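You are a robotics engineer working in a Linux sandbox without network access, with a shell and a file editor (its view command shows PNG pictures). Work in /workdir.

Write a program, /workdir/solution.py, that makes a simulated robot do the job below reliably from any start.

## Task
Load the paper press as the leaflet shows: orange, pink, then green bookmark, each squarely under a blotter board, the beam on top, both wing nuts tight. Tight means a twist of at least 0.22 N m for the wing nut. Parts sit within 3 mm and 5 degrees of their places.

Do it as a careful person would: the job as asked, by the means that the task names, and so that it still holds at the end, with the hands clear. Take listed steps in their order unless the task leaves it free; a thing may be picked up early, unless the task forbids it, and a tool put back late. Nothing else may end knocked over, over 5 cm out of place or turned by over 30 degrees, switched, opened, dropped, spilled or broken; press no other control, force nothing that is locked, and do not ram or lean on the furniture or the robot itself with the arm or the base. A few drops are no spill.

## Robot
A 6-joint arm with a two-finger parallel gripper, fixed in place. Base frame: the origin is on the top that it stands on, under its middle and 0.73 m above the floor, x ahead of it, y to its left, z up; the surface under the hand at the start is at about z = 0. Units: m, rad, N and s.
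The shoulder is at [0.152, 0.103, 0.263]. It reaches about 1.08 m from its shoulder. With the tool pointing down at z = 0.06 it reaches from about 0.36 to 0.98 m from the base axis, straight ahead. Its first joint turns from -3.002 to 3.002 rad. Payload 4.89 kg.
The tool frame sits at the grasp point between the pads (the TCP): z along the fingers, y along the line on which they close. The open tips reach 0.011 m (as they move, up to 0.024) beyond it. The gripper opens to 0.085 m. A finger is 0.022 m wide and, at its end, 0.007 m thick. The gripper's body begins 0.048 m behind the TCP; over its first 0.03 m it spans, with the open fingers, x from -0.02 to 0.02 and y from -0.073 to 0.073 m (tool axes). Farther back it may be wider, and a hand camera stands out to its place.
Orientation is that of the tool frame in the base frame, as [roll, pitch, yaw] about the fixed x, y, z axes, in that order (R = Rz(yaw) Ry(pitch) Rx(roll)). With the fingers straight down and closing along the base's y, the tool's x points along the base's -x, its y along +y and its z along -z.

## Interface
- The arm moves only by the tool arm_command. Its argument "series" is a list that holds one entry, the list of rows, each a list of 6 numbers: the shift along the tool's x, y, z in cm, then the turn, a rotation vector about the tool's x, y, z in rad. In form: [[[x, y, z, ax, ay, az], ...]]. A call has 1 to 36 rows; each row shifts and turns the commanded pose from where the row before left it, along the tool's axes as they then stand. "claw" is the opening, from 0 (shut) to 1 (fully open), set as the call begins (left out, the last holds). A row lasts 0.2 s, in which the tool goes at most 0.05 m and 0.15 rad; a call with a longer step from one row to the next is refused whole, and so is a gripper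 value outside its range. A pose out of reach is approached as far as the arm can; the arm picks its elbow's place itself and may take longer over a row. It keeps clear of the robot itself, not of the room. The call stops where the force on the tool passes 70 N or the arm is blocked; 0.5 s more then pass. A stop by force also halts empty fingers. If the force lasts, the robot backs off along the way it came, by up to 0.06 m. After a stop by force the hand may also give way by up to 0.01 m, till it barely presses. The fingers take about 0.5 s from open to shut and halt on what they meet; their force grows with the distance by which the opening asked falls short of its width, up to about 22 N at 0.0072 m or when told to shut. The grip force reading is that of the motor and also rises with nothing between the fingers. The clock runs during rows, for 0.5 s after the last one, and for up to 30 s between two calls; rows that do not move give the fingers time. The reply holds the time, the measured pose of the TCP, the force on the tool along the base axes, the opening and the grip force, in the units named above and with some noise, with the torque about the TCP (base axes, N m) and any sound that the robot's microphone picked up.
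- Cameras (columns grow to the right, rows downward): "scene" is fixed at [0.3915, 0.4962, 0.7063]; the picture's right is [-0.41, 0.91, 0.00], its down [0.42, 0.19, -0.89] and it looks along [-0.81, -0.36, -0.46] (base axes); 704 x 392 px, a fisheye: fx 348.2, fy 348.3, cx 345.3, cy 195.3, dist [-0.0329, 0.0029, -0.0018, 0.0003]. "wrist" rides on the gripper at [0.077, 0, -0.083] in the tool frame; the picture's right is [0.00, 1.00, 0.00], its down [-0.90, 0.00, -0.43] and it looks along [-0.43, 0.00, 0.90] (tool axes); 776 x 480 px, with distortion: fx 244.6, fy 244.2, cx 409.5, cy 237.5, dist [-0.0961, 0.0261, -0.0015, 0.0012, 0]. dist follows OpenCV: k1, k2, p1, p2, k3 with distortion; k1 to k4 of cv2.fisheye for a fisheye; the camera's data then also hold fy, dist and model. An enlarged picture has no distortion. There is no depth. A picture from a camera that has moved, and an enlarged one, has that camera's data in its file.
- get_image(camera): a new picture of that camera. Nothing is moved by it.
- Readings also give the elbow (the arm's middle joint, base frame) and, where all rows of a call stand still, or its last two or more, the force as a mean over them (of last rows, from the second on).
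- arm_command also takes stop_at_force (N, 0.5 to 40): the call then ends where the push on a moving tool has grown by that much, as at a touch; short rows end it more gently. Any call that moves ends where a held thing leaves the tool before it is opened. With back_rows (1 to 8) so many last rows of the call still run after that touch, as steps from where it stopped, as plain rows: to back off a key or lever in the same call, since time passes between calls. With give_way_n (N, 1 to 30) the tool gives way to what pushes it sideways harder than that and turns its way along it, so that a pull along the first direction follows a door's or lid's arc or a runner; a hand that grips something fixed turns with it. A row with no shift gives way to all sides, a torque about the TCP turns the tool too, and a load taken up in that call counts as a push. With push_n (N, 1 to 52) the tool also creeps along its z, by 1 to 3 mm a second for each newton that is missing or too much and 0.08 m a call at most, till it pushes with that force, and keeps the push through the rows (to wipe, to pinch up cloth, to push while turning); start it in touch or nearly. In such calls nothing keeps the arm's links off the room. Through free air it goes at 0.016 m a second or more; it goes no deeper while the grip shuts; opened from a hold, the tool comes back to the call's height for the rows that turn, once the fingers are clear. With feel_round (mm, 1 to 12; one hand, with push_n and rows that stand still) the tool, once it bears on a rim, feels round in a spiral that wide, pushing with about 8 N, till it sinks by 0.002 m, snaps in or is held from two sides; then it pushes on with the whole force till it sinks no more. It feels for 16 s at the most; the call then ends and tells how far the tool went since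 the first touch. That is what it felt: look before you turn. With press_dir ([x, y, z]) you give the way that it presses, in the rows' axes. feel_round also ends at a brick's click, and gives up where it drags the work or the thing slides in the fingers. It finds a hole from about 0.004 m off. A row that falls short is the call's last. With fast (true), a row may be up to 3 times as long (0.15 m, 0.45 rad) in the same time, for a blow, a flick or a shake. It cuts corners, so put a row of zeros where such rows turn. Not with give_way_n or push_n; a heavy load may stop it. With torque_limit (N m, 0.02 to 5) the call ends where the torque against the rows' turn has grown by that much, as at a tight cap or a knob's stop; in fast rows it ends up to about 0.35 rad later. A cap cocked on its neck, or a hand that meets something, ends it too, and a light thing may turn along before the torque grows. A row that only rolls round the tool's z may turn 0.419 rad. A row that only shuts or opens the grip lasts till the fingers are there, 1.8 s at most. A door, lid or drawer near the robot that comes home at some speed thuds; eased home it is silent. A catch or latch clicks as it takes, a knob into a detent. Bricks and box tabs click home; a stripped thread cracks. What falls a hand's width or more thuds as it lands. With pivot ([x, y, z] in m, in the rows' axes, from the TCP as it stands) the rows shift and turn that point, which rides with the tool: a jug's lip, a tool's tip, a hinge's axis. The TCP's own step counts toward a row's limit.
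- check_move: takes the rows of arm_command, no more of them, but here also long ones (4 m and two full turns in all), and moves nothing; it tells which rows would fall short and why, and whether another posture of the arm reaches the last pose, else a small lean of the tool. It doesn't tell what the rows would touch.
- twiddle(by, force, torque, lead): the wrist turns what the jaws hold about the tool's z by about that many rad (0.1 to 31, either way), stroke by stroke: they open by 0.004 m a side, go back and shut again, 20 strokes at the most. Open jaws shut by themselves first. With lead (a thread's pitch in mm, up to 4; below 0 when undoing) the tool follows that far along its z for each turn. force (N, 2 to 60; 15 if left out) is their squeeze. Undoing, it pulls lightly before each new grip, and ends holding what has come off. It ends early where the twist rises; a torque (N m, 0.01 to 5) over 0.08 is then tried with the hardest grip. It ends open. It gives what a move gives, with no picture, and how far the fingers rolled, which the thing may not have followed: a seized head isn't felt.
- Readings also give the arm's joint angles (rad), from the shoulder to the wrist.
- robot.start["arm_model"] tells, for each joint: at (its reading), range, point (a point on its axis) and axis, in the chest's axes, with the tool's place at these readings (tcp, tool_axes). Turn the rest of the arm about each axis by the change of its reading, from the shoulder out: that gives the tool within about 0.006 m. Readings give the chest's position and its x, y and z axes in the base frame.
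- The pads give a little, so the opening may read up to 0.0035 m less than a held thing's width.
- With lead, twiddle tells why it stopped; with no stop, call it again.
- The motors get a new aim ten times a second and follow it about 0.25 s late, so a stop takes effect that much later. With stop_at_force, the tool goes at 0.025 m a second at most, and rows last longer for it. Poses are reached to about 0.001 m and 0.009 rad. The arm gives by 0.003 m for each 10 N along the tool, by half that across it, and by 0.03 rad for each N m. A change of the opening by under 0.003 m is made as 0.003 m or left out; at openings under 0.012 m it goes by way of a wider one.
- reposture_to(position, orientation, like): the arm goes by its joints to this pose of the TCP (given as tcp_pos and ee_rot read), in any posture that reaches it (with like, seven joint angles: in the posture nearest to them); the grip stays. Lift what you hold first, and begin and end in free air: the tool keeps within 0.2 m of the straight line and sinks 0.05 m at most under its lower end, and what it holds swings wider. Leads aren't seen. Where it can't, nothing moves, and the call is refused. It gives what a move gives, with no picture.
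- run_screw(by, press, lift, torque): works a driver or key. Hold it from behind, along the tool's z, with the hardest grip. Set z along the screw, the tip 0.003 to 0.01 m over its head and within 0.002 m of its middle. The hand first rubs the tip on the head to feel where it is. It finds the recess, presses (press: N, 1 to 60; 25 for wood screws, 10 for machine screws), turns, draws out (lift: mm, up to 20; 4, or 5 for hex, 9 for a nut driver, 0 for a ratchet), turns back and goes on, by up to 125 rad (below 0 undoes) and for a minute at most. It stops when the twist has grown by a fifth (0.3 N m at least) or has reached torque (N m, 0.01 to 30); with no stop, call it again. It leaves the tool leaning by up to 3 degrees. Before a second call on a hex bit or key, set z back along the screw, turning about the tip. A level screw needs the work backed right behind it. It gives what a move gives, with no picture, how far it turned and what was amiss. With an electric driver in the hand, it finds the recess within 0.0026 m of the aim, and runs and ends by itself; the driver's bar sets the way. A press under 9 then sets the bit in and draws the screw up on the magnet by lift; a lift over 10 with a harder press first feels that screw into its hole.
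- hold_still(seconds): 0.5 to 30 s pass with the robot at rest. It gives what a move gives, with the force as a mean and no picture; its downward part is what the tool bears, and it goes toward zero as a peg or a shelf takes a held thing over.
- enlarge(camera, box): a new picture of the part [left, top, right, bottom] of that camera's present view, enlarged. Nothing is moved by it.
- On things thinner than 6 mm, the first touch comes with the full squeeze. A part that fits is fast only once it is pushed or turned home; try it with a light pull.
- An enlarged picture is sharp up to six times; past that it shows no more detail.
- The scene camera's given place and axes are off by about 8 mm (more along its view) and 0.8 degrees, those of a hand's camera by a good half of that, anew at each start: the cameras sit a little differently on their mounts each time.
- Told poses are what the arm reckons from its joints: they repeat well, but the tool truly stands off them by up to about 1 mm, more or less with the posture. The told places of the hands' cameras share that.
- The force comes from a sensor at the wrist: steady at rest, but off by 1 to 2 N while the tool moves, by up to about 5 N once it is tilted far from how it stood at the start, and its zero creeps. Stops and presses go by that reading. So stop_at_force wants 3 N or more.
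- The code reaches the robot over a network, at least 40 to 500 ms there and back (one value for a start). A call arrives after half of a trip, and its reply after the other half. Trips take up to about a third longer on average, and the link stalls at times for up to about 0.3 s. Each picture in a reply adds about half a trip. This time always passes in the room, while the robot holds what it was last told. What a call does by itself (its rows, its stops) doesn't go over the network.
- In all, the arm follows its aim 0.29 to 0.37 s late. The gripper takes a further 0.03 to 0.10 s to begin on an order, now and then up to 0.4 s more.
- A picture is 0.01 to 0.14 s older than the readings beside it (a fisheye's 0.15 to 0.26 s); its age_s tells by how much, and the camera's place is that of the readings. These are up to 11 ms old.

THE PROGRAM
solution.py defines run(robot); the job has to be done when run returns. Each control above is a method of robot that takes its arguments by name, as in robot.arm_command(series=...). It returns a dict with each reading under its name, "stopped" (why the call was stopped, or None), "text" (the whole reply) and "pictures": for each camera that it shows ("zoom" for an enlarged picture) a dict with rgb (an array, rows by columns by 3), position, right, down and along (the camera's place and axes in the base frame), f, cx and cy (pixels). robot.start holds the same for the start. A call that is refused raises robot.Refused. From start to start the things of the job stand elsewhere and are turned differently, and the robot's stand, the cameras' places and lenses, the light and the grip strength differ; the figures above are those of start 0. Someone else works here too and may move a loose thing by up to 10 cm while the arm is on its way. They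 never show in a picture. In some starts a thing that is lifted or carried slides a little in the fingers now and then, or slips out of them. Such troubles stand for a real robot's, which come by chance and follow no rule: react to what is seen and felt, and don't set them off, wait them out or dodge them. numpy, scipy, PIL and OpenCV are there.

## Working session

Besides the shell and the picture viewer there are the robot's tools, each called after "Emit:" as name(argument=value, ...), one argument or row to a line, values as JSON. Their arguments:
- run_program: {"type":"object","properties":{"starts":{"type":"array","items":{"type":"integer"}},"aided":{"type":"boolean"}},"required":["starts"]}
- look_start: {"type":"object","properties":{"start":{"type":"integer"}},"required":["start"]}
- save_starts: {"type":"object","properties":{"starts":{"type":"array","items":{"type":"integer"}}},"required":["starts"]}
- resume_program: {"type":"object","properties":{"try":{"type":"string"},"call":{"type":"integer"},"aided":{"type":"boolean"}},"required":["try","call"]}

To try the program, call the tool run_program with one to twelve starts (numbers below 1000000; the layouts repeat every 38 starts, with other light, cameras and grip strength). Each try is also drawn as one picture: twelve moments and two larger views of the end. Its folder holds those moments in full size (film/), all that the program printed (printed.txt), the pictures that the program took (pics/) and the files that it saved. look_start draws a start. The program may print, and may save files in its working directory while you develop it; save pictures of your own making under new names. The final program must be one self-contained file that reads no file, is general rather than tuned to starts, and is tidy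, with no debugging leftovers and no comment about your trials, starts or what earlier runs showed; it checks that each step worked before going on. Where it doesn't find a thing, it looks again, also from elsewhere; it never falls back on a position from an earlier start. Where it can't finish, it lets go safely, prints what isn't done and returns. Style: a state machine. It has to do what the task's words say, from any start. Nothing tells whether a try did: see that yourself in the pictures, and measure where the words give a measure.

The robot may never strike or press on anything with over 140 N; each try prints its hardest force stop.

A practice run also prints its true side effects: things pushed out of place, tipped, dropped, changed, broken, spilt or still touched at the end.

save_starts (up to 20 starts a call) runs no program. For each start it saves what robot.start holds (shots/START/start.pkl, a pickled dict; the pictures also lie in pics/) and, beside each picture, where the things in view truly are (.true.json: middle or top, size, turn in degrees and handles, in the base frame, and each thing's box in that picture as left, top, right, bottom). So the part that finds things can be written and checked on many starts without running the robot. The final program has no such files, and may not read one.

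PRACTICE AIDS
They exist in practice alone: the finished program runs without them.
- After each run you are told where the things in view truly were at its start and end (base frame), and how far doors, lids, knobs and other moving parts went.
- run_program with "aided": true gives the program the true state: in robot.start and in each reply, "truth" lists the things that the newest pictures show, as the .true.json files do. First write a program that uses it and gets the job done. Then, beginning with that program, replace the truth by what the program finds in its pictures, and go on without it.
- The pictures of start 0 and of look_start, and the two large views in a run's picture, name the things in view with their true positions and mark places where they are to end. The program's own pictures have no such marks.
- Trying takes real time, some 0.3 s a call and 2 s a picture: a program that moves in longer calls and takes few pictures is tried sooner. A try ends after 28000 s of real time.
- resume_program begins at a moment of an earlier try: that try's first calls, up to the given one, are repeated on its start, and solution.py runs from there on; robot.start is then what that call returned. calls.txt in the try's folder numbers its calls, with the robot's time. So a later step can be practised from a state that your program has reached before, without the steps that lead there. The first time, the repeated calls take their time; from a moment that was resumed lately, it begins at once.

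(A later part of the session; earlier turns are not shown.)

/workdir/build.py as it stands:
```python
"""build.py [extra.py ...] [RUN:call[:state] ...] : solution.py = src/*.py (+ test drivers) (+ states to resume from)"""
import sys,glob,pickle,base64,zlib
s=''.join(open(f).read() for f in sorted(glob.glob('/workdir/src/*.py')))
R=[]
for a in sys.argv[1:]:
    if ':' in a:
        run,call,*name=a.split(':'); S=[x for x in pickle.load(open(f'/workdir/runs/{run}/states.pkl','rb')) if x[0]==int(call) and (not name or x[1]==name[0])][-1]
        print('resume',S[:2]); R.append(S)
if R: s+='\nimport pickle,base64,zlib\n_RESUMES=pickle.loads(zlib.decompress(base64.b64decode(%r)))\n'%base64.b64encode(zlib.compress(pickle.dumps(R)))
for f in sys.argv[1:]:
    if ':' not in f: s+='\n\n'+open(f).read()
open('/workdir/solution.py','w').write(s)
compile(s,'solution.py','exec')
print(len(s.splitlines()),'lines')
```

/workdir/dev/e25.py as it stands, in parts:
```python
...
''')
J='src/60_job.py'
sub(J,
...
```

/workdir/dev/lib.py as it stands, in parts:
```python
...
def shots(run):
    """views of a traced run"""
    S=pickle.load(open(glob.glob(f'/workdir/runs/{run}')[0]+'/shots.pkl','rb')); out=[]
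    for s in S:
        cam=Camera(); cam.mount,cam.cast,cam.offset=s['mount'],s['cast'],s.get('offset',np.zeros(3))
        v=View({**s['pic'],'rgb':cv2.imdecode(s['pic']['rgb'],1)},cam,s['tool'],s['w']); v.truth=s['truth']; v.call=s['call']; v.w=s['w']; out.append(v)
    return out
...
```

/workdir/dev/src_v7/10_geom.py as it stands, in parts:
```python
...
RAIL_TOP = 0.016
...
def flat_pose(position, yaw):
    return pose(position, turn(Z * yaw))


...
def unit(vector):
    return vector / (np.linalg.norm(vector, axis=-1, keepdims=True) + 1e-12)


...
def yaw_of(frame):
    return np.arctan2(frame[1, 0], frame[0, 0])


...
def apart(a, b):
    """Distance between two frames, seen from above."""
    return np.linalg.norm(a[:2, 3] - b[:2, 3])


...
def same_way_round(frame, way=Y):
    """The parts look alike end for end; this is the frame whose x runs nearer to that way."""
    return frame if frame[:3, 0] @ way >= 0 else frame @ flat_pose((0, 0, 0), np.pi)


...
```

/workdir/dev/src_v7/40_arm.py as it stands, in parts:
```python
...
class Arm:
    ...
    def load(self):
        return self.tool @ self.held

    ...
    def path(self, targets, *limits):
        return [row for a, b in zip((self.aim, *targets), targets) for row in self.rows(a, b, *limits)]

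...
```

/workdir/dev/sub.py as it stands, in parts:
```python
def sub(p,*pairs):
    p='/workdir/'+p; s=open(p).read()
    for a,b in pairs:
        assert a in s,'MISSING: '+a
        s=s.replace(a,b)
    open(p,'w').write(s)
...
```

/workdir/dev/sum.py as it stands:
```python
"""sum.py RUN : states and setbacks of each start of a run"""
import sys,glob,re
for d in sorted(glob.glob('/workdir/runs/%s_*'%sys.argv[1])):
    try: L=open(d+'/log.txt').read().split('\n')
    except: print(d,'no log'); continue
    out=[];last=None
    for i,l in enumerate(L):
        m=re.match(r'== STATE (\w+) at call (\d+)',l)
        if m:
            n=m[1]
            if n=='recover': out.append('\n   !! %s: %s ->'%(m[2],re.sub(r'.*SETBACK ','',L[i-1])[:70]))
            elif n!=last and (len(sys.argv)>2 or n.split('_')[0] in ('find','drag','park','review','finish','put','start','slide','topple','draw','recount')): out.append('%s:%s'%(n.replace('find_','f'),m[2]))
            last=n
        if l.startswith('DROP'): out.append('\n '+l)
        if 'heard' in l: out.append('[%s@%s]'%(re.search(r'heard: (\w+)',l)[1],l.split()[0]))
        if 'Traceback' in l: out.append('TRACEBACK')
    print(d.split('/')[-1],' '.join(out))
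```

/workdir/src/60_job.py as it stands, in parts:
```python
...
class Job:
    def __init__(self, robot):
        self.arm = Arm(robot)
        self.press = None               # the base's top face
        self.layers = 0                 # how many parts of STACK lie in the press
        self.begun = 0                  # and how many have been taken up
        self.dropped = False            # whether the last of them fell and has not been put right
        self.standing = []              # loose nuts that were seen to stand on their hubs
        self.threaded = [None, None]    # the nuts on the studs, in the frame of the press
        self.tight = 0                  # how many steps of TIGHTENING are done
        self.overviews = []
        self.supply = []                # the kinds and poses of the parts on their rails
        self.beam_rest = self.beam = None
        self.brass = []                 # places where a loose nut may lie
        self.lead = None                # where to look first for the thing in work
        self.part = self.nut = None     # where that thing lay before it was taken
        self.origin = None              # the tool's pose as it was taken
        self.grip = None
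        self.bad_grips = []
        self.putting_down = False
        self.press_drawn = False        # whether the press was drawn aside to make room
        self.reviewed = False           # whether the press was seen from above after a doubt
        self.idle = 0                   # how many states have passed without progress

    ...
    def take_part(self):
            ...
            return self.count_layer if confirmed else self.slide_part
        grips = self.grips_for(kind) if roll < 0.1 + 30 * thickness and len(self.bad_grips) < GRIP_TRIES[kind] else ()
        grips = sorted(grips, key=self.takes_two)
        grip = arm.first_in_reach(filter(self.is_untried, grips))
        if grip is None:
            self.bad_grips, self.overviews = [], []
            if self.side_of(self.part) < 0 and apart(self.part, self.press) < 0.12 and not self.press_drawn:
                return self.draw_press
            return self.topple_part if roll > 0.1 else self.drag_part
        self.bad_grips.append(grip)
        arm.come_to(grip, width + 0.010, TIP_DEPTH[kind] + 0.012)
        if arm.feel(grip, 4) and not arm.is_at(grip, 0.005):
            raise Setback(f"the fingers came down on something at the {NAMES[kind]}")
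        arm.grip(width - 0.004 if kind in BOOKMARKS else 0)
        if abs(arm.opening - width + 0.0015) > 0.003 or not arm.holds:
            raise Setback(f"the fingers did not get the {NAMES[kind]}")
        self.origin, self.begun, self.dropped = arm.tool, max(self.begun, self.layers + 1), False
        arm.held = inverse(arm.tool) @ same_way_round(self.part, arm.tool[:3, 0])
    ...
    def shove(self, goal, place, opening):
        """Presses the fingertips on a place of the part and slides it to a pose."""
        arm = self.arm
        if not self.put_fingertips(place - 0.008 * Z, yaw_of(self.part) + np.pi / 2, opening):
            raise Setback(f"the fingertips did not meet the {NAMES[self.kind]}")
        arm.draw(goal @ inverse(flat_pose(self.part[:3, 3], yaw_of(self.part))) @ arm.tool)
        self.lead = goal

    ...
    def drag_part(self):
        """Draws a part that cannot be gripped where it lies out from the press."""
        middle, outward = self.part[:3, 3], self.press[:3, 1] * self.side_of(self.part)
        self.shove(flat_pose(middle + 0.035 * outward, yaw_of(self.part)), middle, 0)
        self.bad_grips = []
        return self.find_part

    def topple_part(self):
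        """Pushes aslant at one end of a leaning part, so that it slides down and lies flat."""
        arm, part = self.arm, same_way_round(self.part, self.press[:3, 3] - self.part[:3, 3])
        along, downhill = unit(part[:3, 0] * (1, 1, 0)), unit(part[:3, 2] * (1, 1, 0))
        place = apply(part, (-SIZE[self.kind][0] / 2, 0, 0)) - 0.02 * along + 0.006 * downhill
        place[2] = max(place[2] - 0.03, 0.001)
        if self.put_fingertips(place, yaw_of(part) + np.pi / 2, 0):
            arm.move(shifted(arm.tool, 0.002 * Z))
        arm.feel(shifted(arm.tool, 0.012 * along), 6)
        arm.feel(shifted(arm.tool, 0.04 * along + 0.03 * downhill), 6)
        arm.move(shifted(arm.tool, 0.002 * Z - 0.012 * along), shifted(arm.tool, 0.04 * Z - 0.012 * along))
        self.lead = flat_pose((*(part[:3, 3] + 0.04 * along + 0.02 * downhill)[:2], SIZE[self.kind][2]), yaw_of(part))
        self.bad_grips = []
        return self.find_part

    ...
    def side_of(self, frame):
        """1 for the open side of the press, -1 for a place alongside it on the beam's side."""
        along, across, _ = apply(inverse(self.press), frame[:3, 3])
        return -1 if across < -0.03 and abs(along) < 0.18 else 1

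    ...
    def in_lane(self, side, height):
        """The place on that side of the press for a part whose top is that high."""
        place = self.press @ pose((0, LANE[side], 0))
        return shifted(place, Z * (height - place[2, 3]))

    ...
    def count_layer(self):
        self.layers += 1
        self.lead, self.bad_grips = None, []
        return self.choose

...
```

```bash
cd /workdir && cat dev/lg.sh; grep -n "Setback\|STATE\|state" runs/060_start295/log.txt | head -5; wc -l runs/060_start295/log.txt; python dev/sum.py 060 | tail -20; cat dev/trace.py | head -120
```

```text
#!/bin/bash
# lg.sh RUN from to [all] : log between two calls
awk -v a=$2 -v b=$3 -v all=$4 '{ if (match($0,/^ +#[0-9]+/)) { n=substr($0,RSTART,RLENGTH); gsub(/[ #]/,"",n); n+=0; isn=1 } else isn=0; if (n>=a && n<=b && (all!="" || !isn || $0 ~ /stopped|reach|heard|picture/)) print }' /workdir/runs/$1/log.txt | sed 's/the force on the tool changed by as much as was asked.*/FORCE/; s/; the commanded pose.*//; s/ mean force.*//; s/^ \+/ /' | cut -c1-200
3:== STATE find_press at call 0
46:== STATE find_nut at call 26
59:== STATE take_nut at call 32
68:== STATE park_nut at call 39
77:== STATE find_nut at call 46
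918 runs/060_start295/log.txt
   !! 228: the green bookmark is out of reach -> fpart:230 topple_part:234 
   !! 235: the green bookmark is out of reach -> fpart:237 topple_part:241 
   !! 242: the green bookmark is out of reach -> fpart:244 topple_part:248 
   !! 249: the green bookmark is out of reach -> fpart:251 topple_part:255 
   !! 256: the green bookmark is out of reach -> fpart:258 topple_part:262 
   !! 263: the green bookmark is out of reach -> fpart:265 topple_part:269 
   !! 270: the green bookmark is out of reach -> fpart:272 topple_part:276 
   !! 277: the green bookmark is out of reach -> fpart:279 topple_part:283 
   !! 284: the green bookmark is out of reach -> fpart:286 topple_part:290 
   !! 291: the green bookmark is out of reach -> fpart:293 topple_part:297 
   !! 298: the green bookmark is out of reach -> fpart:300 topple_part:304 
   !! 305: the green bookmark is out of reach -> fpart:307 topple_part:311 
   !! 312: the green bookmark is out of reach -> fpart:314 topple_part:318 
   !! 319: the green bookmark is out of reach -> fpart:321 topple_part:325 
   !! 326: the green bookmark is out of reach -> fpart:328 topple_part:332 
   !! 333: the green bookmark is out of reach -> fpart:335 topple_part:339 
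   !! 340: the green bookmark is out of reach -> fpart:342 topple_part:346 
   !! 347: the green bookmark is out of reach ->
060_start298 fpress:0 fnut:26 park_nut:39 fnut:46 park_nut:65 fnut:72 fpart:78 fpart:110 fpart:139 fpart:161 fpart:191 fpart:213 fpart:245 fnut:272 start_nut:285 fnut:360 start_nut:373 finish:511
060_start301 fpress:0 fnut:26 park_nut:39 fnut:46 park_nut:67 fnut:74 fpart:80 fpart:107 fpart:137 fpart:159 fpart:188 fpart:211 fpart:246 fnut:273 start_nut:286 fnut:361 start_nut:375 finish:512
# ---- dev tracing (not part of the final program)
import pickle as _pk, time as _t, traceback as _tb
_LOG=open('log.txt','w'); _SHOTS=[]
np.set_printoptions(precision=2,suppress=True,linewidth=200)
def _log(*a): print(*a,file=_LOG,flush=True)
def _fr(f): return '(%.1f %.1f %.1f|%.1f %.1f %.1f)'%(*(f[:3,3]*1e3),*np.degrees(rotvec_of(f[:3,:3] if f[2,2]>-.2 else f[:3,:3]@np.diag([1.,-1,-1]))))
def _sh(v):
    if isinstance(v,np.ndarray) and v.shape==(4,4): return _fr(v)
    if isinstance(v,(float,np.floating)): return '%.4f'%v
    if isinstance(v,(list,tuple)): return '['+' '.join(_sh(x) for x in v[:6])+']'
    if isinstance(v,Fit): return 'Fit%s s%.2f seen%.2f %s'%(_fr(v.frame),v.score,v.seen,v.sides)
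    if isinstance(v,np.ndarray) and v.shape==(3,): return str(np.round(v*1e3))
    if callable(v): return getattr(v,'__name__','fn')
    return str(v)[:60] if isinstance(v,(str,int,bool,np.ndarray,np.bool_,type(None))) else type(v).__name__
_note=Arm.note; _N=[0,0.]
def _note2(s,r):
    _note(s,r); _N[1]=r['time_s']
    extra=[l for l in r['text'].split('\n') if l.split(':')[0] not in ('time_s','tcp_pos','ee_rot','ft_force','wrist_torque','gripper_width','grip_force','joint angles','elbow','chest position','chest axes',"joints allow a turn about the tool's z of")]
    _log('      #%d t%.1f %s w%.1f g%.1f F%s Tz%.3f q6 %.2f %s'%(_N[0],r['time_s'],_fr(s.tool),s.opening*1e3,s.squeeze,s.force,s.torque[2],s.roll,' / '.join(extra)))
Arm.note=_note2
_vo=Arm.view_of
def _vo2(s,r):
    v=_vo(s,r); p=r['pictures'].get('zoom') or r['pictures']['wrist']; v.index=len(_SHOTS)
    _SHOTS.append(dict(pic={**p,'rgb':cv2.imencode('.png',np.asarray(p['rgb']))[1]},tool=s.tool.copy(),w=s.opening,mount=s.camera.mount.copy(),cast=s.camera.cast.copy(),offset=s.camera.offset.copy(),truth=r.get('truth'),call=_N[0]))
    _log('      #%d picture %d'%(_N[0],v.index)); return v
Arm.view_of=_vo2
def _wrap(owner,name):
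    f=getattr(owner,name) if not isinstance(owner,dict) else owner[name]
    def g(*a,**k):
        if not isinstance(owner,dict) and name not in _QUIET: _log('>',name,*[_sh(x) for x in a[1:]])
        t0=_t.process_time()
        try: r=f(*a,**k)
        except Setback as e: _log('  !',name,'SETBACK',e); raise
        except Exception: _log(_tb.format_exc()); raise
        x=''
        if name=='measure_held': x=_fr(a[0].arm.held)
        if name=='take_nut' and a[0].grip is not None: g_=a[0].grip; x='tips %s stands %s span %.4f %s'%(g_.by_tips,g_.stands_it,g_.span,_fr(g_.tool))
        if name=='turn_nut': x=_fr(a[0].threaded[a[1]])
        if name=='check_press': x=_fr(a[0].press)
        _log('  <',name,_sh(r),x,'(%.1fs)'%(_t.process_time()-t0)); return r
    g.__name__=name
    if isinstance(owner,dict): owner[name]=g
    else: setattr(owner,name,g)
_QUIET=('way_clear','measure_held','check_press','press_is_unchanged','is_seated','is_outlined','brass_seen')
for _n,_f in list(vars(Job).items()):
    if callable(_f) and not _n.startswith('_') and _n not in ('seat','press_points','sightings','is_loose','grips_for','hover','overview','obstacles','stud','over_stud','press_boxes','fit_press','is_untried','is_wanted','choose','parking_poses','let_go','side_of','floor_at','forget_nut','brass_in','nut_views','in_lane','seated_tool','takes_two'): _wrap(Job,_n)
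for _n in ('find_parts','calibrate','find_nut','fit_nut','brass_spots'): _wrap(globals(),_n)
class _Count:
    def __init__(s,r): s._r=r; s.start=r.start; s.Refused=r.Refused
    def __getattr__(s,n):
        def f(**k): _N[0]+=1; return getattr(s._r,n)(**k)
        return f
def _freeze(o):
    if isinstance(o,(Job,Arm,Camera,View,NutGrip)):
        d={k:_freeze(v) for k,v in vars(o).items() if k not in ('robot','overviews','rgb','hidden') and not (k=='camera' and isinstance(o,View)) and not callable(v)}
        return ('OBJ',type(o).__name__,d)
    return copy.deepcopy(o)
def _thaw(o):
    if isinstance(o,tuple) and len(o)==3 and isinstance(o[0],str) and o[0]=='OBJ':
        x=object.__new__(globals()[o[1]]); x.__dict__.update({k:_thaw(v) for k,v in o[2].items()}); return x
    return o
_STATES=[]; _RESUMES=globals().get('_RESUMES'); _RESUME=None; _JOB=[]
_init=Job.__init__
def _init2(s,robot):
    global _RESUME
    _JOB.append(s)
    if _RESUMES is None: return _init(s,robot)
    _st=robot.start; _p=np.array(_st['tcp_pos']) if 'tcp_pos' in _st else None
    if _p is None: _p=np.array(robot.hold_still(seconds=0.5)['tcp_pos'])
    _RESUME=min(_RESUMES,key=lambda S:np.linalg.norm(_thaw(S[2]).arm.tool[:3,3]-_p))
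    class _NoArm:
        def __init__(s,r): pass
    A=globals()['Arm']; globals()['Arm']=_NoArm; _init(s,robot); globals()['Arm']=A
    s.__dict__.update(_thaw(_RESUME[2]).__dict__); a=s.arm; a.robot=robot; a.first_view.camera=a.camera; a.first_view.rgb=np.zeros((480,776,3)); _N[0]=_RESUME[0]
    first=getattr(s,_RESUME[1])
    def once():
        del s.choose; return first
    s.choose=once
Job.__init__=_init2
def _state(name):
    f=getattr(Job,name)
    def g(s):
        _STATES.append((_N[0],name,_freeze(s))); _log('== STATE',name,'at call',_N[0]); return f(s)
    g.__name__=name; setattr(Job,name,g)
for _n in list(vars(Job)):
    if _n.split('_')[0] in ('find','take','lay','park','start','finish','recover','drag','carry_part','review','screw','tighten','put','slide','topple','draw','recount') and _n!='put_fingertips' or _n in ('check_layer','carry_part','check_nuts'): _state(_n)
_run=run
def run(robot):
    try: _run(_Count(robot))
    except Exception: _log(_tb.format_exc()); print(_tb.format_exc()[-500:])
    finally:
        _pk.dump(_SHOTS,open('shots.pkl','wb')); _pk.dump(_STATES,open('states.pkl','wb'))
def _reaches(s,*targets):
    t=s.robot.check_move(series=s.series(s.path(targets,0.2,0.4)))['text']; ok='fall short' not in t
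    if not ok: _log('   unreachable',_fr(targets[-1]),t.replace('\n',' ')[:200])
    return ok
Arm.reaches=_reaches
```

View /workdir/runs/060_start295/film.png

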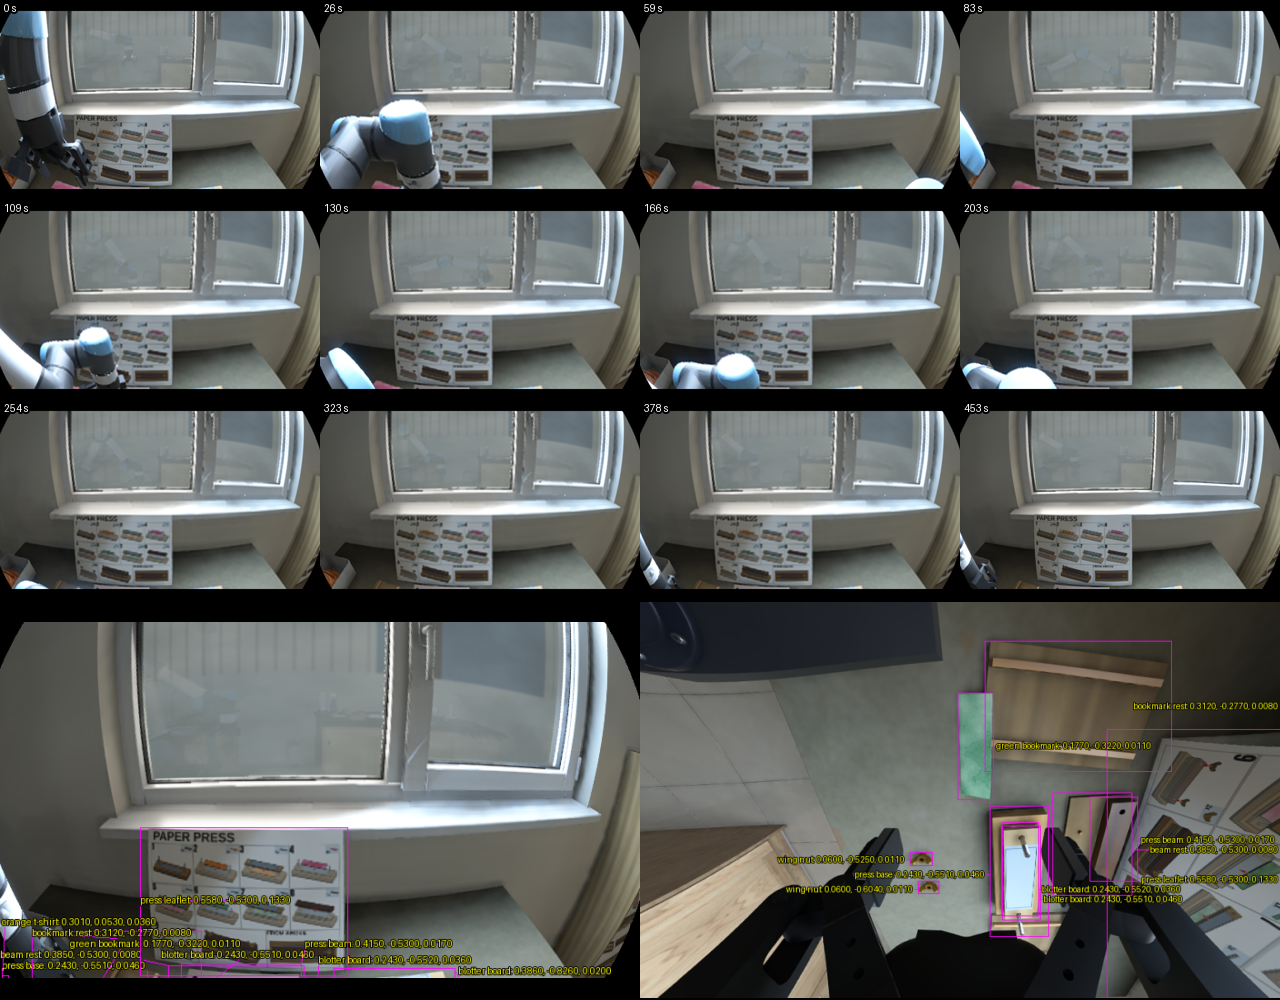

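```bash
cd /workdir && dev/lg.sh 060_start295 185 222 | cut -c1-260; grep -n "unreachable" runs/060_start295/log.txt | head -5
```

```text
 #185 picture 56
 < measure_held 0.0005 (-0.0 0.2 12.2|-0.1 -0.2 0.1) (0.1s)
 < carry_part lay_part  (0.1s)
== STATE lay_part at call 185
> lay_part
> thread_part
> align 0.0540 [0. 0. 0.] (137.4 -552.2 123.9|0.3 -0.2 90.6) (242.8 -550.9 123.9|0.2 -0.1 90.8)
 #187 picture 57
 < measure_held 0.0002 (-0.1 0.2 12.0|-0.1 -0.2 0.1) (0.1s)
 < align None  (0.1s)
 #189 picture 58
 < measure_held 0.0001 (-0.0 0.1 12.1|-0.1 -0.2 0.1) (0.6s)
 < thread_part None  (0.6s)
 #190 t293.6 (242.5 -550.9 69.9|0.3 -0.1 91.0) w56.0 g20.1 F[ 0.3 -0.5 -0.6] Tz-0.030 q6 0.07 stopped in row 12: FORCE
 < lay_part check_layer  (0.6s)
== STATE check_layer at call 194
> check_layer
 #196 picture 59
 < check_press View (242.9 -551.3 29.7|0.0 0.0 90.7) (0.1s)
 < is_outlined True  (0.0s)
 < is_seated True  (0.0s)
 < check_layer count_layer  (0.1s)
> count_layer
 < count_layer choose  (0.0s)
== STATE find_part at call 196
> find_part
 < find_parts [(230.4 -265.5 17.8|0.0 0.0 82.3)]  (1.4s)
> inspect green (230.4 -265.5 17.8|0.0 0.0 82.3)
 #198 picture 60
 #200 picture 61
 < inspect (231.1 -265.1 17.3|0.0 0.0 82.3)  (0.1s)
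 < find_part take_part  (1.5s)
== STATE take_part at call 200
> take_part
 #207 picture 62
 < measure_held 0.0006 (0.2 0.3 15.7|0.0 0.1 -0.0) (0.1s)
 < take_part carry_part  (0.1s)
== STATE carry_part at call 207
> carry_part
> carry (137.9 -552.6 67.7|0.0 0.0 90.7)
 < way_clear True  (0.0s)
 #209 t318.3 (136.0 -371.2 83.1|-0.2 -0.2 90.4) w45.5 g0.0 F[0.3 0.2 0.7] Tz-0.020 q6 -0.17 stopped in row 6: the held thing left the tool
 ! carry SETBACK the held part slipped out of the fingers
 ! carry_part SETBACK the held part slipped out of the fingers
== STATE recover at call 209
> recover
> release
 < release None  (0.0s)
 < recover choose  (0.0s)
== STATE find_part at call 211
> find_part
> inspect green (136.4 -371.0 12.0|0.0 0.0 90.4)
 #213 picture 63
 #215 picture 64
 #216 picture 65
 < find_parts [(176.7 -321.2 12.0|-18.9 -17.7 85.6)]  (1.7s)
 #218 picture 66
 #220 picture 67
 < inspect (176.6 -321.4 11.8|-18.9 -18.3 85.5)  (2.3s)
 < find_part take_part  (2.3s)
== STATE take_part at call 220
> take_part
 < take_part topple_part  (0.0s)
== STATE topple_part at call 220
> topple_part
> put_fingertips [ 176. -226.    1.] -0.0535 0
 unreachable (175.7 -226.3 24.3|0.0 0.0 -3.1) would fall short: row 5, 6 (row 5: the arm would meet the robot's body; short by 0.027 m and 0.0 rad; no clear posture reaches the last pose from here; it
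 ! put_fingertips SETBACK the green bookmark is out of reach
 ! topple_part SETBACK the green bookmark is out of reach
== STATE recover at call 221
> recover
> release
453:   unreachable (175.7 -226.3 24.3|0.0 0.0 -3.1) would fall short: row 5, 6 (row 5: the arm would meet the robot's body; short by 0.027 m and 0.0 rad; no clear posture reaches the last pose from here; it does with the tool turned by [0.262, -0.017, 
478:   unreachable (175.7 -226.3 24.3|0.0 0.0 -3.1) would fall short: row 5, 6 (row 5: the arm would meet the robot's body; short by 0.027 m and 0.0 rad; another posture of the arm reaches the last pose)
503:   unreachable (176.0 -226.1 24.3|0.0 0.0 -3.1) would fall short: row 5, 6 (row 5: the arm would meet the robot's body; short by 0.027 m and 0.0 rad; another posture of the arm reaches the last pose)
528:   unreachable (175.9 -225.8 24.3|0.0 0.0 -3.1) would fall short: row 5, 6 (row 5: the arm would meet the robot's body; short by 0.027 m and 0.0 rad; another posture of the arm reaches the last pose)
553:   unreachable (175.9 -226.1 24.3|0.0 0.0 -3.1) would fall short: row 5, 6 (row 5: the arm would meet the robot's body; short by 0.027 m and 0.0 rad; another posture of the arm reaches the last pose)
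```

```bash
cd /workdir && python - <<'E'
import sys; sys.path.insert(0,'dev')
from sub import *
sub('src/60_job.py',('''            return self.topple_part if roll > 0.1 else self.drag_part
''','''            self.toppled = roll > 0.1 and not self.toppled      # for a leaning part, the two ways take turns
            return self.topple_part if self.toppled else self.drag_part
'''),('''        """Draws a part that cannot be gripped where it lies out from the press."""
        middle, outward = self.part[:3, 3], self.press[:3, 1] * self.side_of(self.part)
        self.shove(flat_pose(middle + 0.035 * outward, yaw_of(self.part)), middle, 0)
''','''        """Draws a part that cannot be gripped where it lies off what it leans on, or into more room."""
        middle, side = self.part[:3, 3], self.side_of(self.part)
        place, way = middle, side * self.press[:3, 1]
        if abs(self.part[2, 1]) > 0.1:
            way = unit(self.part[:3, 2] * (1, 1, 0))
            place = middle + 0.01 * way
        elif middle[2] < RAIL_TOP and apart(self.part, self.press) > 0.2:
            way = unit(self.in_lane(side, middle[2])[:3, 3] - middle)
        self.shove(flat_pose(middle + 0.035 * way, yaw_of(self.part)), place, 0)
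'''),('''        self.putting_down = False
        self.press_drawn''','''        self.putting_down = False
        self.toppled = False            # whether toppling was the last thing tried on the part in work
        self.press_drawn'''),
('''        self.lead, self.bad_grips = None, []
        return self.choose''','''        self.lead, self.bad_grips, self.toppled = None, [], False
        return self.choose'''))
E
cat dev/x_stop.py dev/x_stop2.py; python build.py 060_start295:220:take_part dev/trace.py dev/x_stop.py; sed -n 215,225p runs/060_start295/calls.txt | cut -c1-150
```

```text
# dev: stop once one more layer than at the start lies in the press
_choose_=Job.choose; _L0=[]
def _choose3(s):
    if not _L0: _L0.append(_thaw(_RESUME[2]).layers)
    if s.layers>_L0[0]: return None
    return _choose_(s)
_choose3.__name__='choose'; Job.choose=_choose3
PATIENCE=30
# dev: stop at the first progress
_choose_=Job.choose; _L0=[]
def _choose3(s):
    if not _L0: _L0.append(_thaw(_RESUME[2]).progress)
    if s.progress>_L0[0]: return None
    return _choose_(s)
_choose3.__name__='choose'; Job.choose=_choose3
_sd=Job.screw_down
def _sd2(s): return None
Job.screw_down=_sd2
PATIENCE=25
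resume (220, 'take_part')
2144 lines
215 324.1 s enlarge
216 324.5 s get_image
217 327.6 s arm_command
218 327.7 s enlarge
219 329.1 s arm_command
220 329.2 s enlarge
221 329.6 s check_move
222 331.2 s arm_command
223 332.8 s arm_command
224 334.2 s arm_command
225 334.2 s enlarge
```

Emit:
resume_program(
  try="060_start295",
  call=220,
  aided=true,
)

```text
start 295: the program ran to its end; ended at 417 s after 60 calls; force stops 3, the hardest at 70 N; side effects: none; picture: runs/061_start295/film.png
truly, at the start (base frame, m): press base middle [0.243, -0.551, 0.046], turned -89.0 degrees; orange bookmark middle [0.312, -0.277, 0.017], turned -98.0 degrees; blotter board middle [0.222, -0.815, 0.02], turned -94.0 degrees; pink bookmark middle [0.393, -0.288, 0.017], turned -98.0 degrees; blotter board middle [0.304, -0.82, 0.02], turned -94.0 degrees; green bookmark middle [0.231, -0.265, 0.017], turned -98.0 degrees; blotter board middle [0.386, -0.826, 0.02], turned -94.0 degrees; press beam middle [0.415, -0.53, 0.017], turned -90.0 degrees; wing nut middle [0.346, -0.528, 0.017], turned -158.0 degrees; wing nut middle [0.124, -0.731, 0.009], turned 89.0 degrees; beam rest middle [0.385, -0.53, 0.008], turned -90.0 degrees; bookmark rest middle [0.312, -0.277, 0.008], turned -98.0 degrees; press leaflet middle [0.558, -0.53, 0.133], turned -91.0 degrees
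truly, at the end (base frame, m): press base middle [0.243, -0.551, 0.046], turned -89.0 degrees; blotter board middle [0.243, -0.552, 0.036], turned -89.0 degrees; blotter board middle [0.243, -0.551, 0.046], turned -89.0 degrees; green bookmark middle [0.176, -0.322, 0.011], turned -93.0 degrees; blotter board middle [0.386, -0.826, 0.02], turned -94.0 degrees; press beam middle [0.415, -0.53, 0.017], turned -90.0 degrees; wing nut middle [0.06, -0.604, 0.011], turned -180.0 degrees; wing nut middle [0.06, -0.525, 0.011], turned -179.0 degrees; bookmark rest middle [0.312, -0.277, 0.008], turned -98.0 degrees; beam rest middle [0.385, -0.53, 0.008], turned -90.0 degrees; orange t-shirt middle [0.301, 0.053, 0.036], its own corners (two of the hem, then the upper outer ends) [[0.305, -0.026, 0.005], [0.297, 0.046, 0.005], [0.399, 0.102, 0.005], [0.224, -0.002, 0.005]], the middle of its top edge [0.324, 0.137, 0.009], 21% lying open; shirt basket middle [0.31, 0.05, 0.043], turned 0.0 degrees
Setback: the green bookmark is out of reach
Setback: the green bookmark is out of reach
Setback: the green bookmark is out of reach
Not done: lay the green bookmark, lay the blotter board, lay the beam, put a wing nut on its stud, put a wing nut on its stud, tighten the wing nuts
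```

```bash
cd /workdir && dev/lg.sh 061_start295 220 245 a | cut -c1-220 | head -70
```

```text
 #222 t330.9 (176.8 -332.7 139.8|0.3 -0.0 86.7) w78.5 g0.1 F[ 0.1 -0.5  0.1] Tz-0.020 q6 0.01
 #223 t332.7 (177.0 -333.2 180.1|0.3 -0.0 86.7) w78.5 g0.0 F[ 0.1 -0.6 -0.1] Tz-0.040 q6 0.01 
 < release None  (0.0s)
 < recover choose  (0.0s)
== STATE find_part at call 223
> find_part
> inspect green (176.6 -321.4 11.8|-18.9 -18.3 85.5)
 #224 t334.1 (130.3 -330.6 140.3|-0.2 0.0 86.7) w66.5 g0.0 F[ 0.4 -0.4  0.4] Tz0.000 q6 -0.14 
 #225 picture 0
 #226 t335.6 (176.6 -333.5 140.0|-0.1 0.1 86.7) w66.5 g0.0 F[-0.3 -1.1 -0.3] Tz-0.010 q6 0.00 
 #227 picture 1
 < inspect (176.8 -321.4 11.4|-18.9 -17.5 85.6)  (0.4s)
 < find_part take_part  (0.4s)
== STATE take_part at call 227
> take_part
 < take_part drag_part  (0.0s)
== STATE drag_part at call 227
> drag_part
> shove (141.8 -319.2 11.4|0.0 0.0 86.9) [ 167. -321.   11.] 0
> put_fingertips [ 167. -321.    3.] 3.0872 0
 #229 t339.6 (166.9 -320.5 127.4|-0.4 0.3 177.0) w0.0 g12.1 F[ 0.5 -0.8  0.3] Tz0.000 q6 -1.61 
 #230 t341.2 (167.1 -320.5 50.1|-0.4 -0.1 177.0) w0.0 g11.8 F[-0.1 -0.7  0.2] Tz0.010 q6 -1.61 
 #231 t343.0 (166.9 -321.2 36.5|-0.4 -0.1 177.0) w0.0 g10.4 F[-0.4 -0.7  1.7] Tz-0.020 q6 -1.61 stopped in row 6: FORCE
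 < put_fingertips True  (0.0s)
 #232 t347.9 (133.2 -319.0 24.5|-0.4 -0.1 176.9) w0.0 g12.0 F[-0.4 -1.4  0. ] Tz0.000 q6 -1.72 stops so far: 1, the hardest at 70 N / stopped in row 21: the force on the tool passed its limit at 70 N 
 #233 t349.3 (133.4 -318.8 53.5|-0.4 -0.1 177.0) w0.0 g11.7 F[ 0.2 -0.4 -0.1] Tz0.000 q6 -1.72 stops so far: 1, the hardest at 70 N
 < shove None  (0.0s)
 < drag_part find_part  (0.0s)
== STATE find_part at call 233
> find_part
> inspect green (141.8 -319.2 11.4|0.0 0.0 86.9)
 #234 t353.1 (122.6 -328.9 139.7|-0.1 0.2 86.9) w66.5 g0.0 F[ 0.4 -0.6 -0.1] Tz-0.030 q6 -0.17 stops so far: 1, the hardest at 70 N
 #235 picture 2
 #236 t354.4 (140.9 -330.9 140.6|-0.1 0.2 87.0) w66.5 g0.0 F[-0.5 -0.6  0.1] Tz0.000 q6 -0.11 stops so far: 1, the hardest at 70 N
 #237 picture 3
 #238 picture 4
 < find_parts [(176.6 -321.3 12.1|-18.8 -18.2 85.6)]  (2.1s)
 #239 t358.5 (130.8 -331.2 139.6|-0.1 0.2 87.0) w66.5 g0.0 F[ 0.8 -0.6  0.2] Tz-0.020 q6 -0.14 stops so far: 1, the hardest at 70 N
 #240 picture 5
 #241 t360.1 (176.2 -333.8 140.2|0.2 -0.2 87.0) w66.5 g0.0 F[-0.2 -0.6 -0.1] Tz-0.010 q6 -0.00 stops so far: 1, the hardest at 70 N
 #242 picture 6
 < inspect (176.6 -321.3 11.9|-18.8 -18.2 85.6)  (3.2s)
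 < find_part take_part  (3.2s)
== STATE take_part at call 242
> take_part
 < take_part topple_part  (0.0s)
== STATE topple_part at call 242
> topple_part
> put_fingertips [ 176. -226.    1.] -0.0532 0
 unreachable (175.7 -226.1 24.3|0.0 0.0 -3.0) would fall short: row 5, 6 (row 5: the arm would meet the robot's body; short by 0.027 m and 0.0 rad; another posture of the arm reaches the last pose)
 ! put_fingertips SETBACK the green bookmark is out of reach
 ! topple_part SETBACK the green bookmark is out of reach
== STATE recover at call 243
> recover
> release
 #244 t362.6 (176.2 -333.7 140.2|0.2 -0.2 87.0) w78.5 g0.1 F[-0.2 -0.7 -0.1] Tz-0.010 q6 -0.00
 #245 t364.1 (176.2 -333.6 179.8|0.2 -0.2 87.0) w78.5 g0.1 F[ 0.3 -0.6  0. ] Tz-0.020 q6 -0.00 stops so far: 1, the hardest at 70 N
 < release None  (0.0s)
 < recover choose  (0.0s)
== STATE find_part at call 245
> find_part
> inspect green (176.6 -321.3 11.9|-18.8 -18.2 85.6)
```

```bash
cd /workdir && python - <<'E'
import sys; sys.path.insert(0,'dev')
from sub import *
sub('src/60_job.py',('''            self.toppled = roll > 0.1 and not self.toppled      # for a leaning part, the two ways take turns
            return self.topple_part if self.toppled else self.drag_part
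''','''            return self.topple_part if roll > 0.1 else self.drag_part
'''),('''        """Draws a part that cannot be gripped where it lies off what it leans on, or into more room."""
        middle, side = self.part[:3, 3], self.side_of(self.part)
        place, way = middle, side * self.press[:3, 1]
        if abs(self.part[2, 1]) > 0.1:
            way = unit(self.part[:3, 2] * (1, 1, 0))
            place = middle + 0.01 * way
        elif middle[2] < RAIL_TOP and apart(self.part, self.press) > 0.2:
            way = unit(self.in_lane(side, middle[2])[:3, 3] - middle)
        self.shove(flat_pose(middle + 0.035 * way, yaw_of(self.part)), place, 0)
''','''        """Draws a part that cannot be gripped where it lies out from the press or, from afar, toward its lane."""
        middle, side = self.part[:3, 3], self.side_of(self.part)
        way = side * self.press[:3, 1]
        if middle[2] < RAIL_TOP and apart(self.part, self.press) > 0.2:
            way = unit(self.in_lane(side, middle[2])[:3, 3] - middle)
        self.shove(flat_pose(middle + 0.035 * way, yaw_of(self.part)), middle, 0)
'''),('''        self.toppled = False            # whether toppling was the last thing tried on the part in work
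''','''        self.topples = 0                # how often the part in work was to be toppled
'''),
('''self.toppled = None, [], False''','''self.topples = None, [], 0'''),
('''        """Pushes aslant at one end of a leaning part, so that it slides down and lies flat."""
        arm, part = self.arm, same_way_round(self.part, self.press[:3, 3] - self.part[:3, 3])
''','''        """Pushes aslant at one end of a leaning part, so that it slides down and lies flat.  The ends take turns."""
        arm, part = self.arm, same_way_round(self.part, (self.press - self.part)[:3, 3] * (-1) ** self.topples)
        self.topples += 1
'''))
E
python build.py 060_start295:220:take_part dev/trace.py dev/x_stop.py
```

```text
resume (220, 'take_part')
2141 lines
```

Emit:
resume_program(
  try="060_start295",
  call=220,
  aided=true,
)

```text
start 295: the program ran to its end; ended at 444 s after 80 calls; force stops 0; side effects: none; picture: runs/062_start295/film.png
truly, at the start (base frame, m): press base middle [0.243, -0.551, 0.046], turned -89.0 degrees; orange bookmark middle [0.312, -0.277, 0.017], turned -98.0 degrees; blotter board middle [0.222, -0.815, 0.02], turned -94.0 degrees; pink bookmark middle [0.393, -0.288, 0.017], turned -98.0 degrees; blotter board middle [0.304, -0.82, 0.02], turned -94.0 degrees; green bookmark middle [0.231, -0.265, 0.017], turned -98.0 degrees; blotter board middle [0.386, -0.826, 0.02], turned -94.0 degrees; press beam middle [0.415, -0.53, 0.017], turned -90.0 degrees; wing nut middle [0.346, -0.528, 0.017], turned -158.0 degrees; wing nut middle [0.124, -0.731, 0.009], turned 89.0 degrees; beam rest middle [0.385, -0.53, 0.008], turned -90.0 degrees; bookmark rest middle [0.312, -0.277, 0.008], turned -98.0 degrees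; press leaflet middle [0.558, -0.53, 0.133], turned -91.0 degrees
truly, at the end (base frame, m): press base middle [0.243, -0.551, 0.046], turned -89.0 degrees; blotter board middle [0.243, -0.552, 0.036], turned -89.0 degrees; blotter board middle [0.243, -0.551, 0.046], turned -89.0 degrees; green bookmark middle [0.117, -0.288, 0.001], turned -79.0 degrees; blotter board middle [0.386, -0.826, 0.02], turned -94.0 degrees; press beam middle [0.415, -0.53, 0.017], turned -90.0 degrees; wing nut middle [0.06, -0.604, 0.011], turned -180.0 degrees; wing nut middle [0.06, -0.525, 0.011], turned -179.0 degrees; bookmark rest middle [0.258, -0.239, 0.008], turned -78.0 degrees; beam rest middle [0.385, -0.53, 0.008], turned -90.0 degrees; orange t-shirt middle [0.301, 0.053, 0.036], its own corners (two of the hem, then the upper outer ends) [[0.305, -0.026, 0.005], [0.297, 0.046, 0.005], [0.399, 0.102, 0.005], [0.224, -0.002, 0.005]], the middle of its top edge [0.324, 0.137, 0.009], 21% lying open; shirt basket middle [0.31, 0.05, 0.043], turned 0.0 degrees
Setback: the green bookmark is out of reach
Setback: the fingers came down on something at the green bookmark
Setback: the fingers came down on something at the green bookmark
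Setback: the fingers came down on something at the green bookmark
Not done: lay the green bookmark, lay the blotter board, lay the beam, put a wing nut on its stud, put a wing nut on its stud, tighten the wing nuts
```

```bash
cd /workdir && dev/lg.sh 062_start295 226 302 | cut -c1-200 | grep -v "release\|recover\|picture" | head -100
```

```text
 < inspect (176.6 -321.4 12.6|-19.0 -18.8 85.4)  (0.6s)
 < find_part take_part  (0.6s)
== STATE take_part at call 227
> take_part
 < take_part topple_part  (0.0s)
== STATE topple_part at call 227
> topple_part
> put_fingertips [ 166. -416.    1.] 3.0886 0
 < put_fingertips False  (0.0s)
 < topple_part find_part  (0.0s)
== STATE find_part at call 234
> find_part
> inspect green (158.8 -280.8 2.0|0.0 0.0 87.0)
 < inspect (162.8 -282.5 1.5|0.0 0.0 84.3)  (0.1s)
 < find_part take_part  (0.1s)
== STATE take_part at call 238
> take_part
 #245 t364.9 (162.1 -299.9 33.4|19.8 -23.7 82.5) w62.5 g0.1 F[-1.5 -0.9  4.1] Tz-0.040 q6 -0.02 stopped in row 3: FORCE
 ! take_part SETBACK the fingers came down on something at the green bookmark
== STATE find_part at call 247
> find_part
> inspect green (162.8 -282.5 1.5|0.0 0.0 84.3)
 < find_parts [(138.4 -283.1 0.5|0.0 0.0 94.2)]  (2.9s)
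 < inspect (138.3 -286.5 -5.3|0.0 0.0 94.2)  (4.1s)
 < find_part take_part  (4.1s)
== STATE take_part at call 256
> take_part
 #262 t387.4 (139.0 -303.4 24.2|23.4 -21.7 92.0) w65.5 g0.9 F[-0.3 -1.   6.1] Tz0.030 q6 -0.16 stopped in row 3: FORCE
 ! take_part SETBACK the fingers came down on something at the green bookmark
== STATE find_part at call 264
> find_part
> inspect green (138.3 -286.5 -5.3|0.0 0.0 94.2)
 < find_parts [(116.9 -288.5 1.8|0.0 0.0 101.3)]  (2.7s)
 < inspect (116.7 -288.3 1.6|0.0 0.0 101.3)  (3.5s)
 < find_part take_part  (3.5s)
== STATE take_part at call 273
> take_part
 < take_part drag_part  (0.0s)
== STATE drag_part at call 273
> drag_part
> shove (119.5 -323.2 1.6|0.0 0.0 101.3) [ 117. -288.    2.] 0
> put_fingertips [ 117. -288.   -6.] 3.3392 0
 #277 t409.9 (116.2 -288.6 25.7|0.0 -0.1 -168.7) w0.0 g9.9 F[ 0.7 -0.8  5.4] Tz0.000 q6 -2.05 stopped in row 6: FORCE
 < put_fingertips True  (0.0s)
 < shove None  (0.0s)
 < drag_part find_part  (0.0s)
== STATE find_part at call 279
> find_part
> inspect green (119.5 -323.2 1.6|0.0 0.0 101.3)
 < find_parts [(117.4 -287.7 1.7|0.0 0.0 101.2)]  (3.9s)
 < inspect (117.5 -288.1 1.5|0.0 0.0 101.3)  (4.7s)
 < find_part take_part  (4.7s)
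== STATE take_part at call 288
> take_part
 #292 t434.3 (119.8 -304.0 29.5|24.8 -21.0 98.8) w60.0 g0.3 F[-0.4 -1.   2.2] Tz-0.030 q6 -0.29 stopped in row 4: FORCE
 ! take_part SETBACK the fingers came down on something at the green bookmark
== STATE find_part at call 294
> find_part
> inspect green (117.5 -288.1 1.5|0.0 0.0 101.3)
 < inspect (117.3 -288.3 1.7|0.0 0.0 101.3)  (0.2s)
 < find_part take_part  (0.2s)
> give_up
 < give_up None  (0.0s)
```

View /workdir/runs/062_start295/film.png

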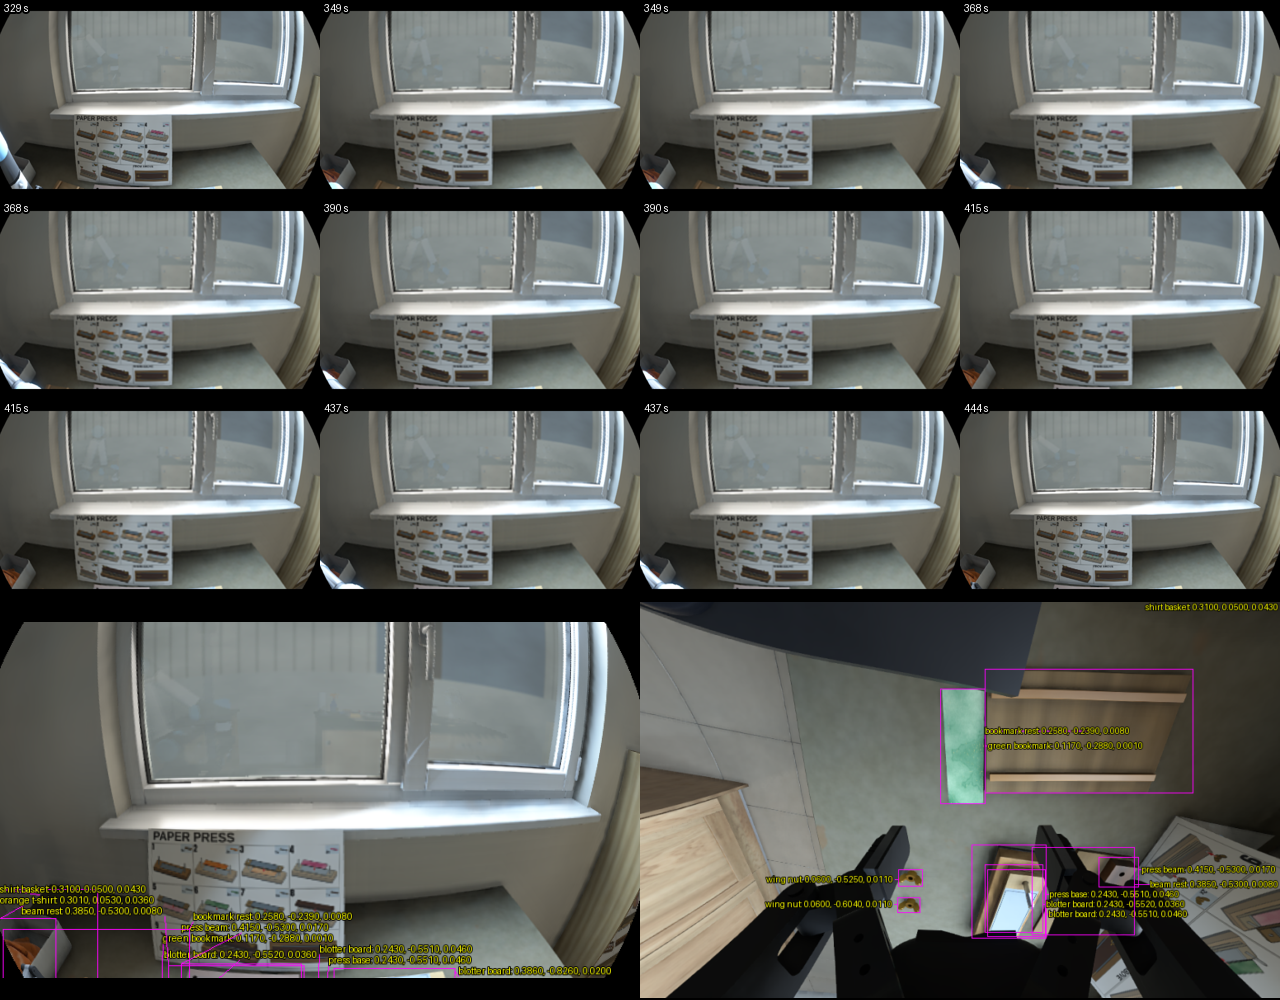

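```bash
cd /workdir && dev/lg.sh 062_start295 227 248 a | cut -c1-170 | grep "#"; python - <<'E'
import pickle
S=pickle.load(open('runs/062_start295/shots.pkl','rb'))
for s in S:
    t=s['truth'] or []
    print(s['call'],[(x.get('name'),[round(v,3) for v in (x.get('middle') or x.get('top'))],x.get('turn_deg',x.get('turn'))) for x in t if x.get('name') in('bookmark rest','green bookmark')])
E
```

```text
 #227 picture 1
 #229 t339.6 (165.8 -416.3 125.6|-0.0 -0.3 177.0) w0.0 g12.5 F[ 0.2 -0.3  0.1] Tz-0.010 q6 -1.59 
 #230 t341.4 (165.5 -416.2 51.2|-0.0 -0.3 176.9) w0.0 g12.2 F[ 0.1 -0.5  0.2] Tz0.000 q6 -1.59 
 #231 t343.8 (165.7 -416.1 24.8|0.0 0.3 177.0) w0.0 g12.3 F[ 0.  -0.9  0.2] Tz-0.030 q6 -1.59 
 #232 t345.4 (167.1 -404.4 25.1|0.0 0.3 177.0) w0.0 g11.9 F[ 0.1 -0.6  0. ] Tz-0.010 q6 -1.58 
 #233 t349.0 (139.0 -363.3 24.5|0.0 0.3 177.0) w0.0 g12.5 F[ 0.5 -0.8  0.2] Tz-0.020 q6 -1.67 
 #234 t350.4 (138.2 -376.1 64.4|0.0 0.3 176.9) w0.0 g12.3 F[ 0.6 -0.8 -0.3] Tz-0.020 q6 -1.67 
 #235 t354.2 (137.7 -290.4 139.6|-0.2 0.0 87.4) w66.5 g0.1 F[ 0.2 -1.1  0.4] Tz-0.020 q6 -0.15 
 #236 picture 2
 #237 t355.5 (158.0 -292.5 140.3|-0.2 0.0 87.4) w66.5 g0.1 F[-0.3 -0.7  0.3] Tz-0.020 q6 -0.08 
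 #238 picture 3
 #240 t357.8 (160.1 -311.0 113.6|20.9 -23.1 82.5) w60.5 g0.0 F[-0.2 -0.7  2. ] Tz0.010 q6 -0.01 
 #241 t359.5 (161.4 -301.9 36.3|20.3 -23.6 82.4) w62.5 g3.1 F[ 0.6 -3.7 12.3] Tz-0.140 q6 -0.02 
 #242 t361.4 (161.3 -301.4 35.3|20.0 -23.9 82.7) w64.0 g6.9 F[ 3.9 -4.8 18.8] Tz-0.100 q6 -0.03 
 #243 t362.6 (161.7 -300.9 35.1|20.4 -23.4 82.1) w65.3 g9.4 F[ 5.4 -4.3 26.3] Tz-0.190 q6 -0.01 
 #244 t363.8 (161.7 -300.5 34.3|20.1 -23.7 82.2) w66.5 g11.5 F[ 7.7 -3.9 31.2] Tz-0.160 q6 -0.02 
 #245 t364.9 (162.1 -299.9 33.4|19.8 -23.7 82.5) w62.5 g0.1 F[-1.5 -0.9  4.1] Tz-0.040 q6 -0.02 stopped in row 3: FORCE
 #246 t366.5 (162.0 -300.2 33.9|19.8 -23.7 82.5) w74.5 g0.0 F[-0.3 -0.6  1.5] Tz-0.030 q6 -0.02
 #247 t368.1 (161.9 -300.2 73.5|19.8 -23.7 82.5) w74.5 g0.1 F[-0.7 -1.   1.4] Tz-0.050 q6 -0.02 
 #248 t370.3 (138.6 -290.4 140.6|0.3 0.0 84.3) w66.5 g0.1 F[ 0.5 -0.7  0.1] Tz0.000 q6 -0.09 Traceback (most recent call last):
  File "<stdin>", line 5, in <module>
TypeError: 'NoneType' object is not iterable
```

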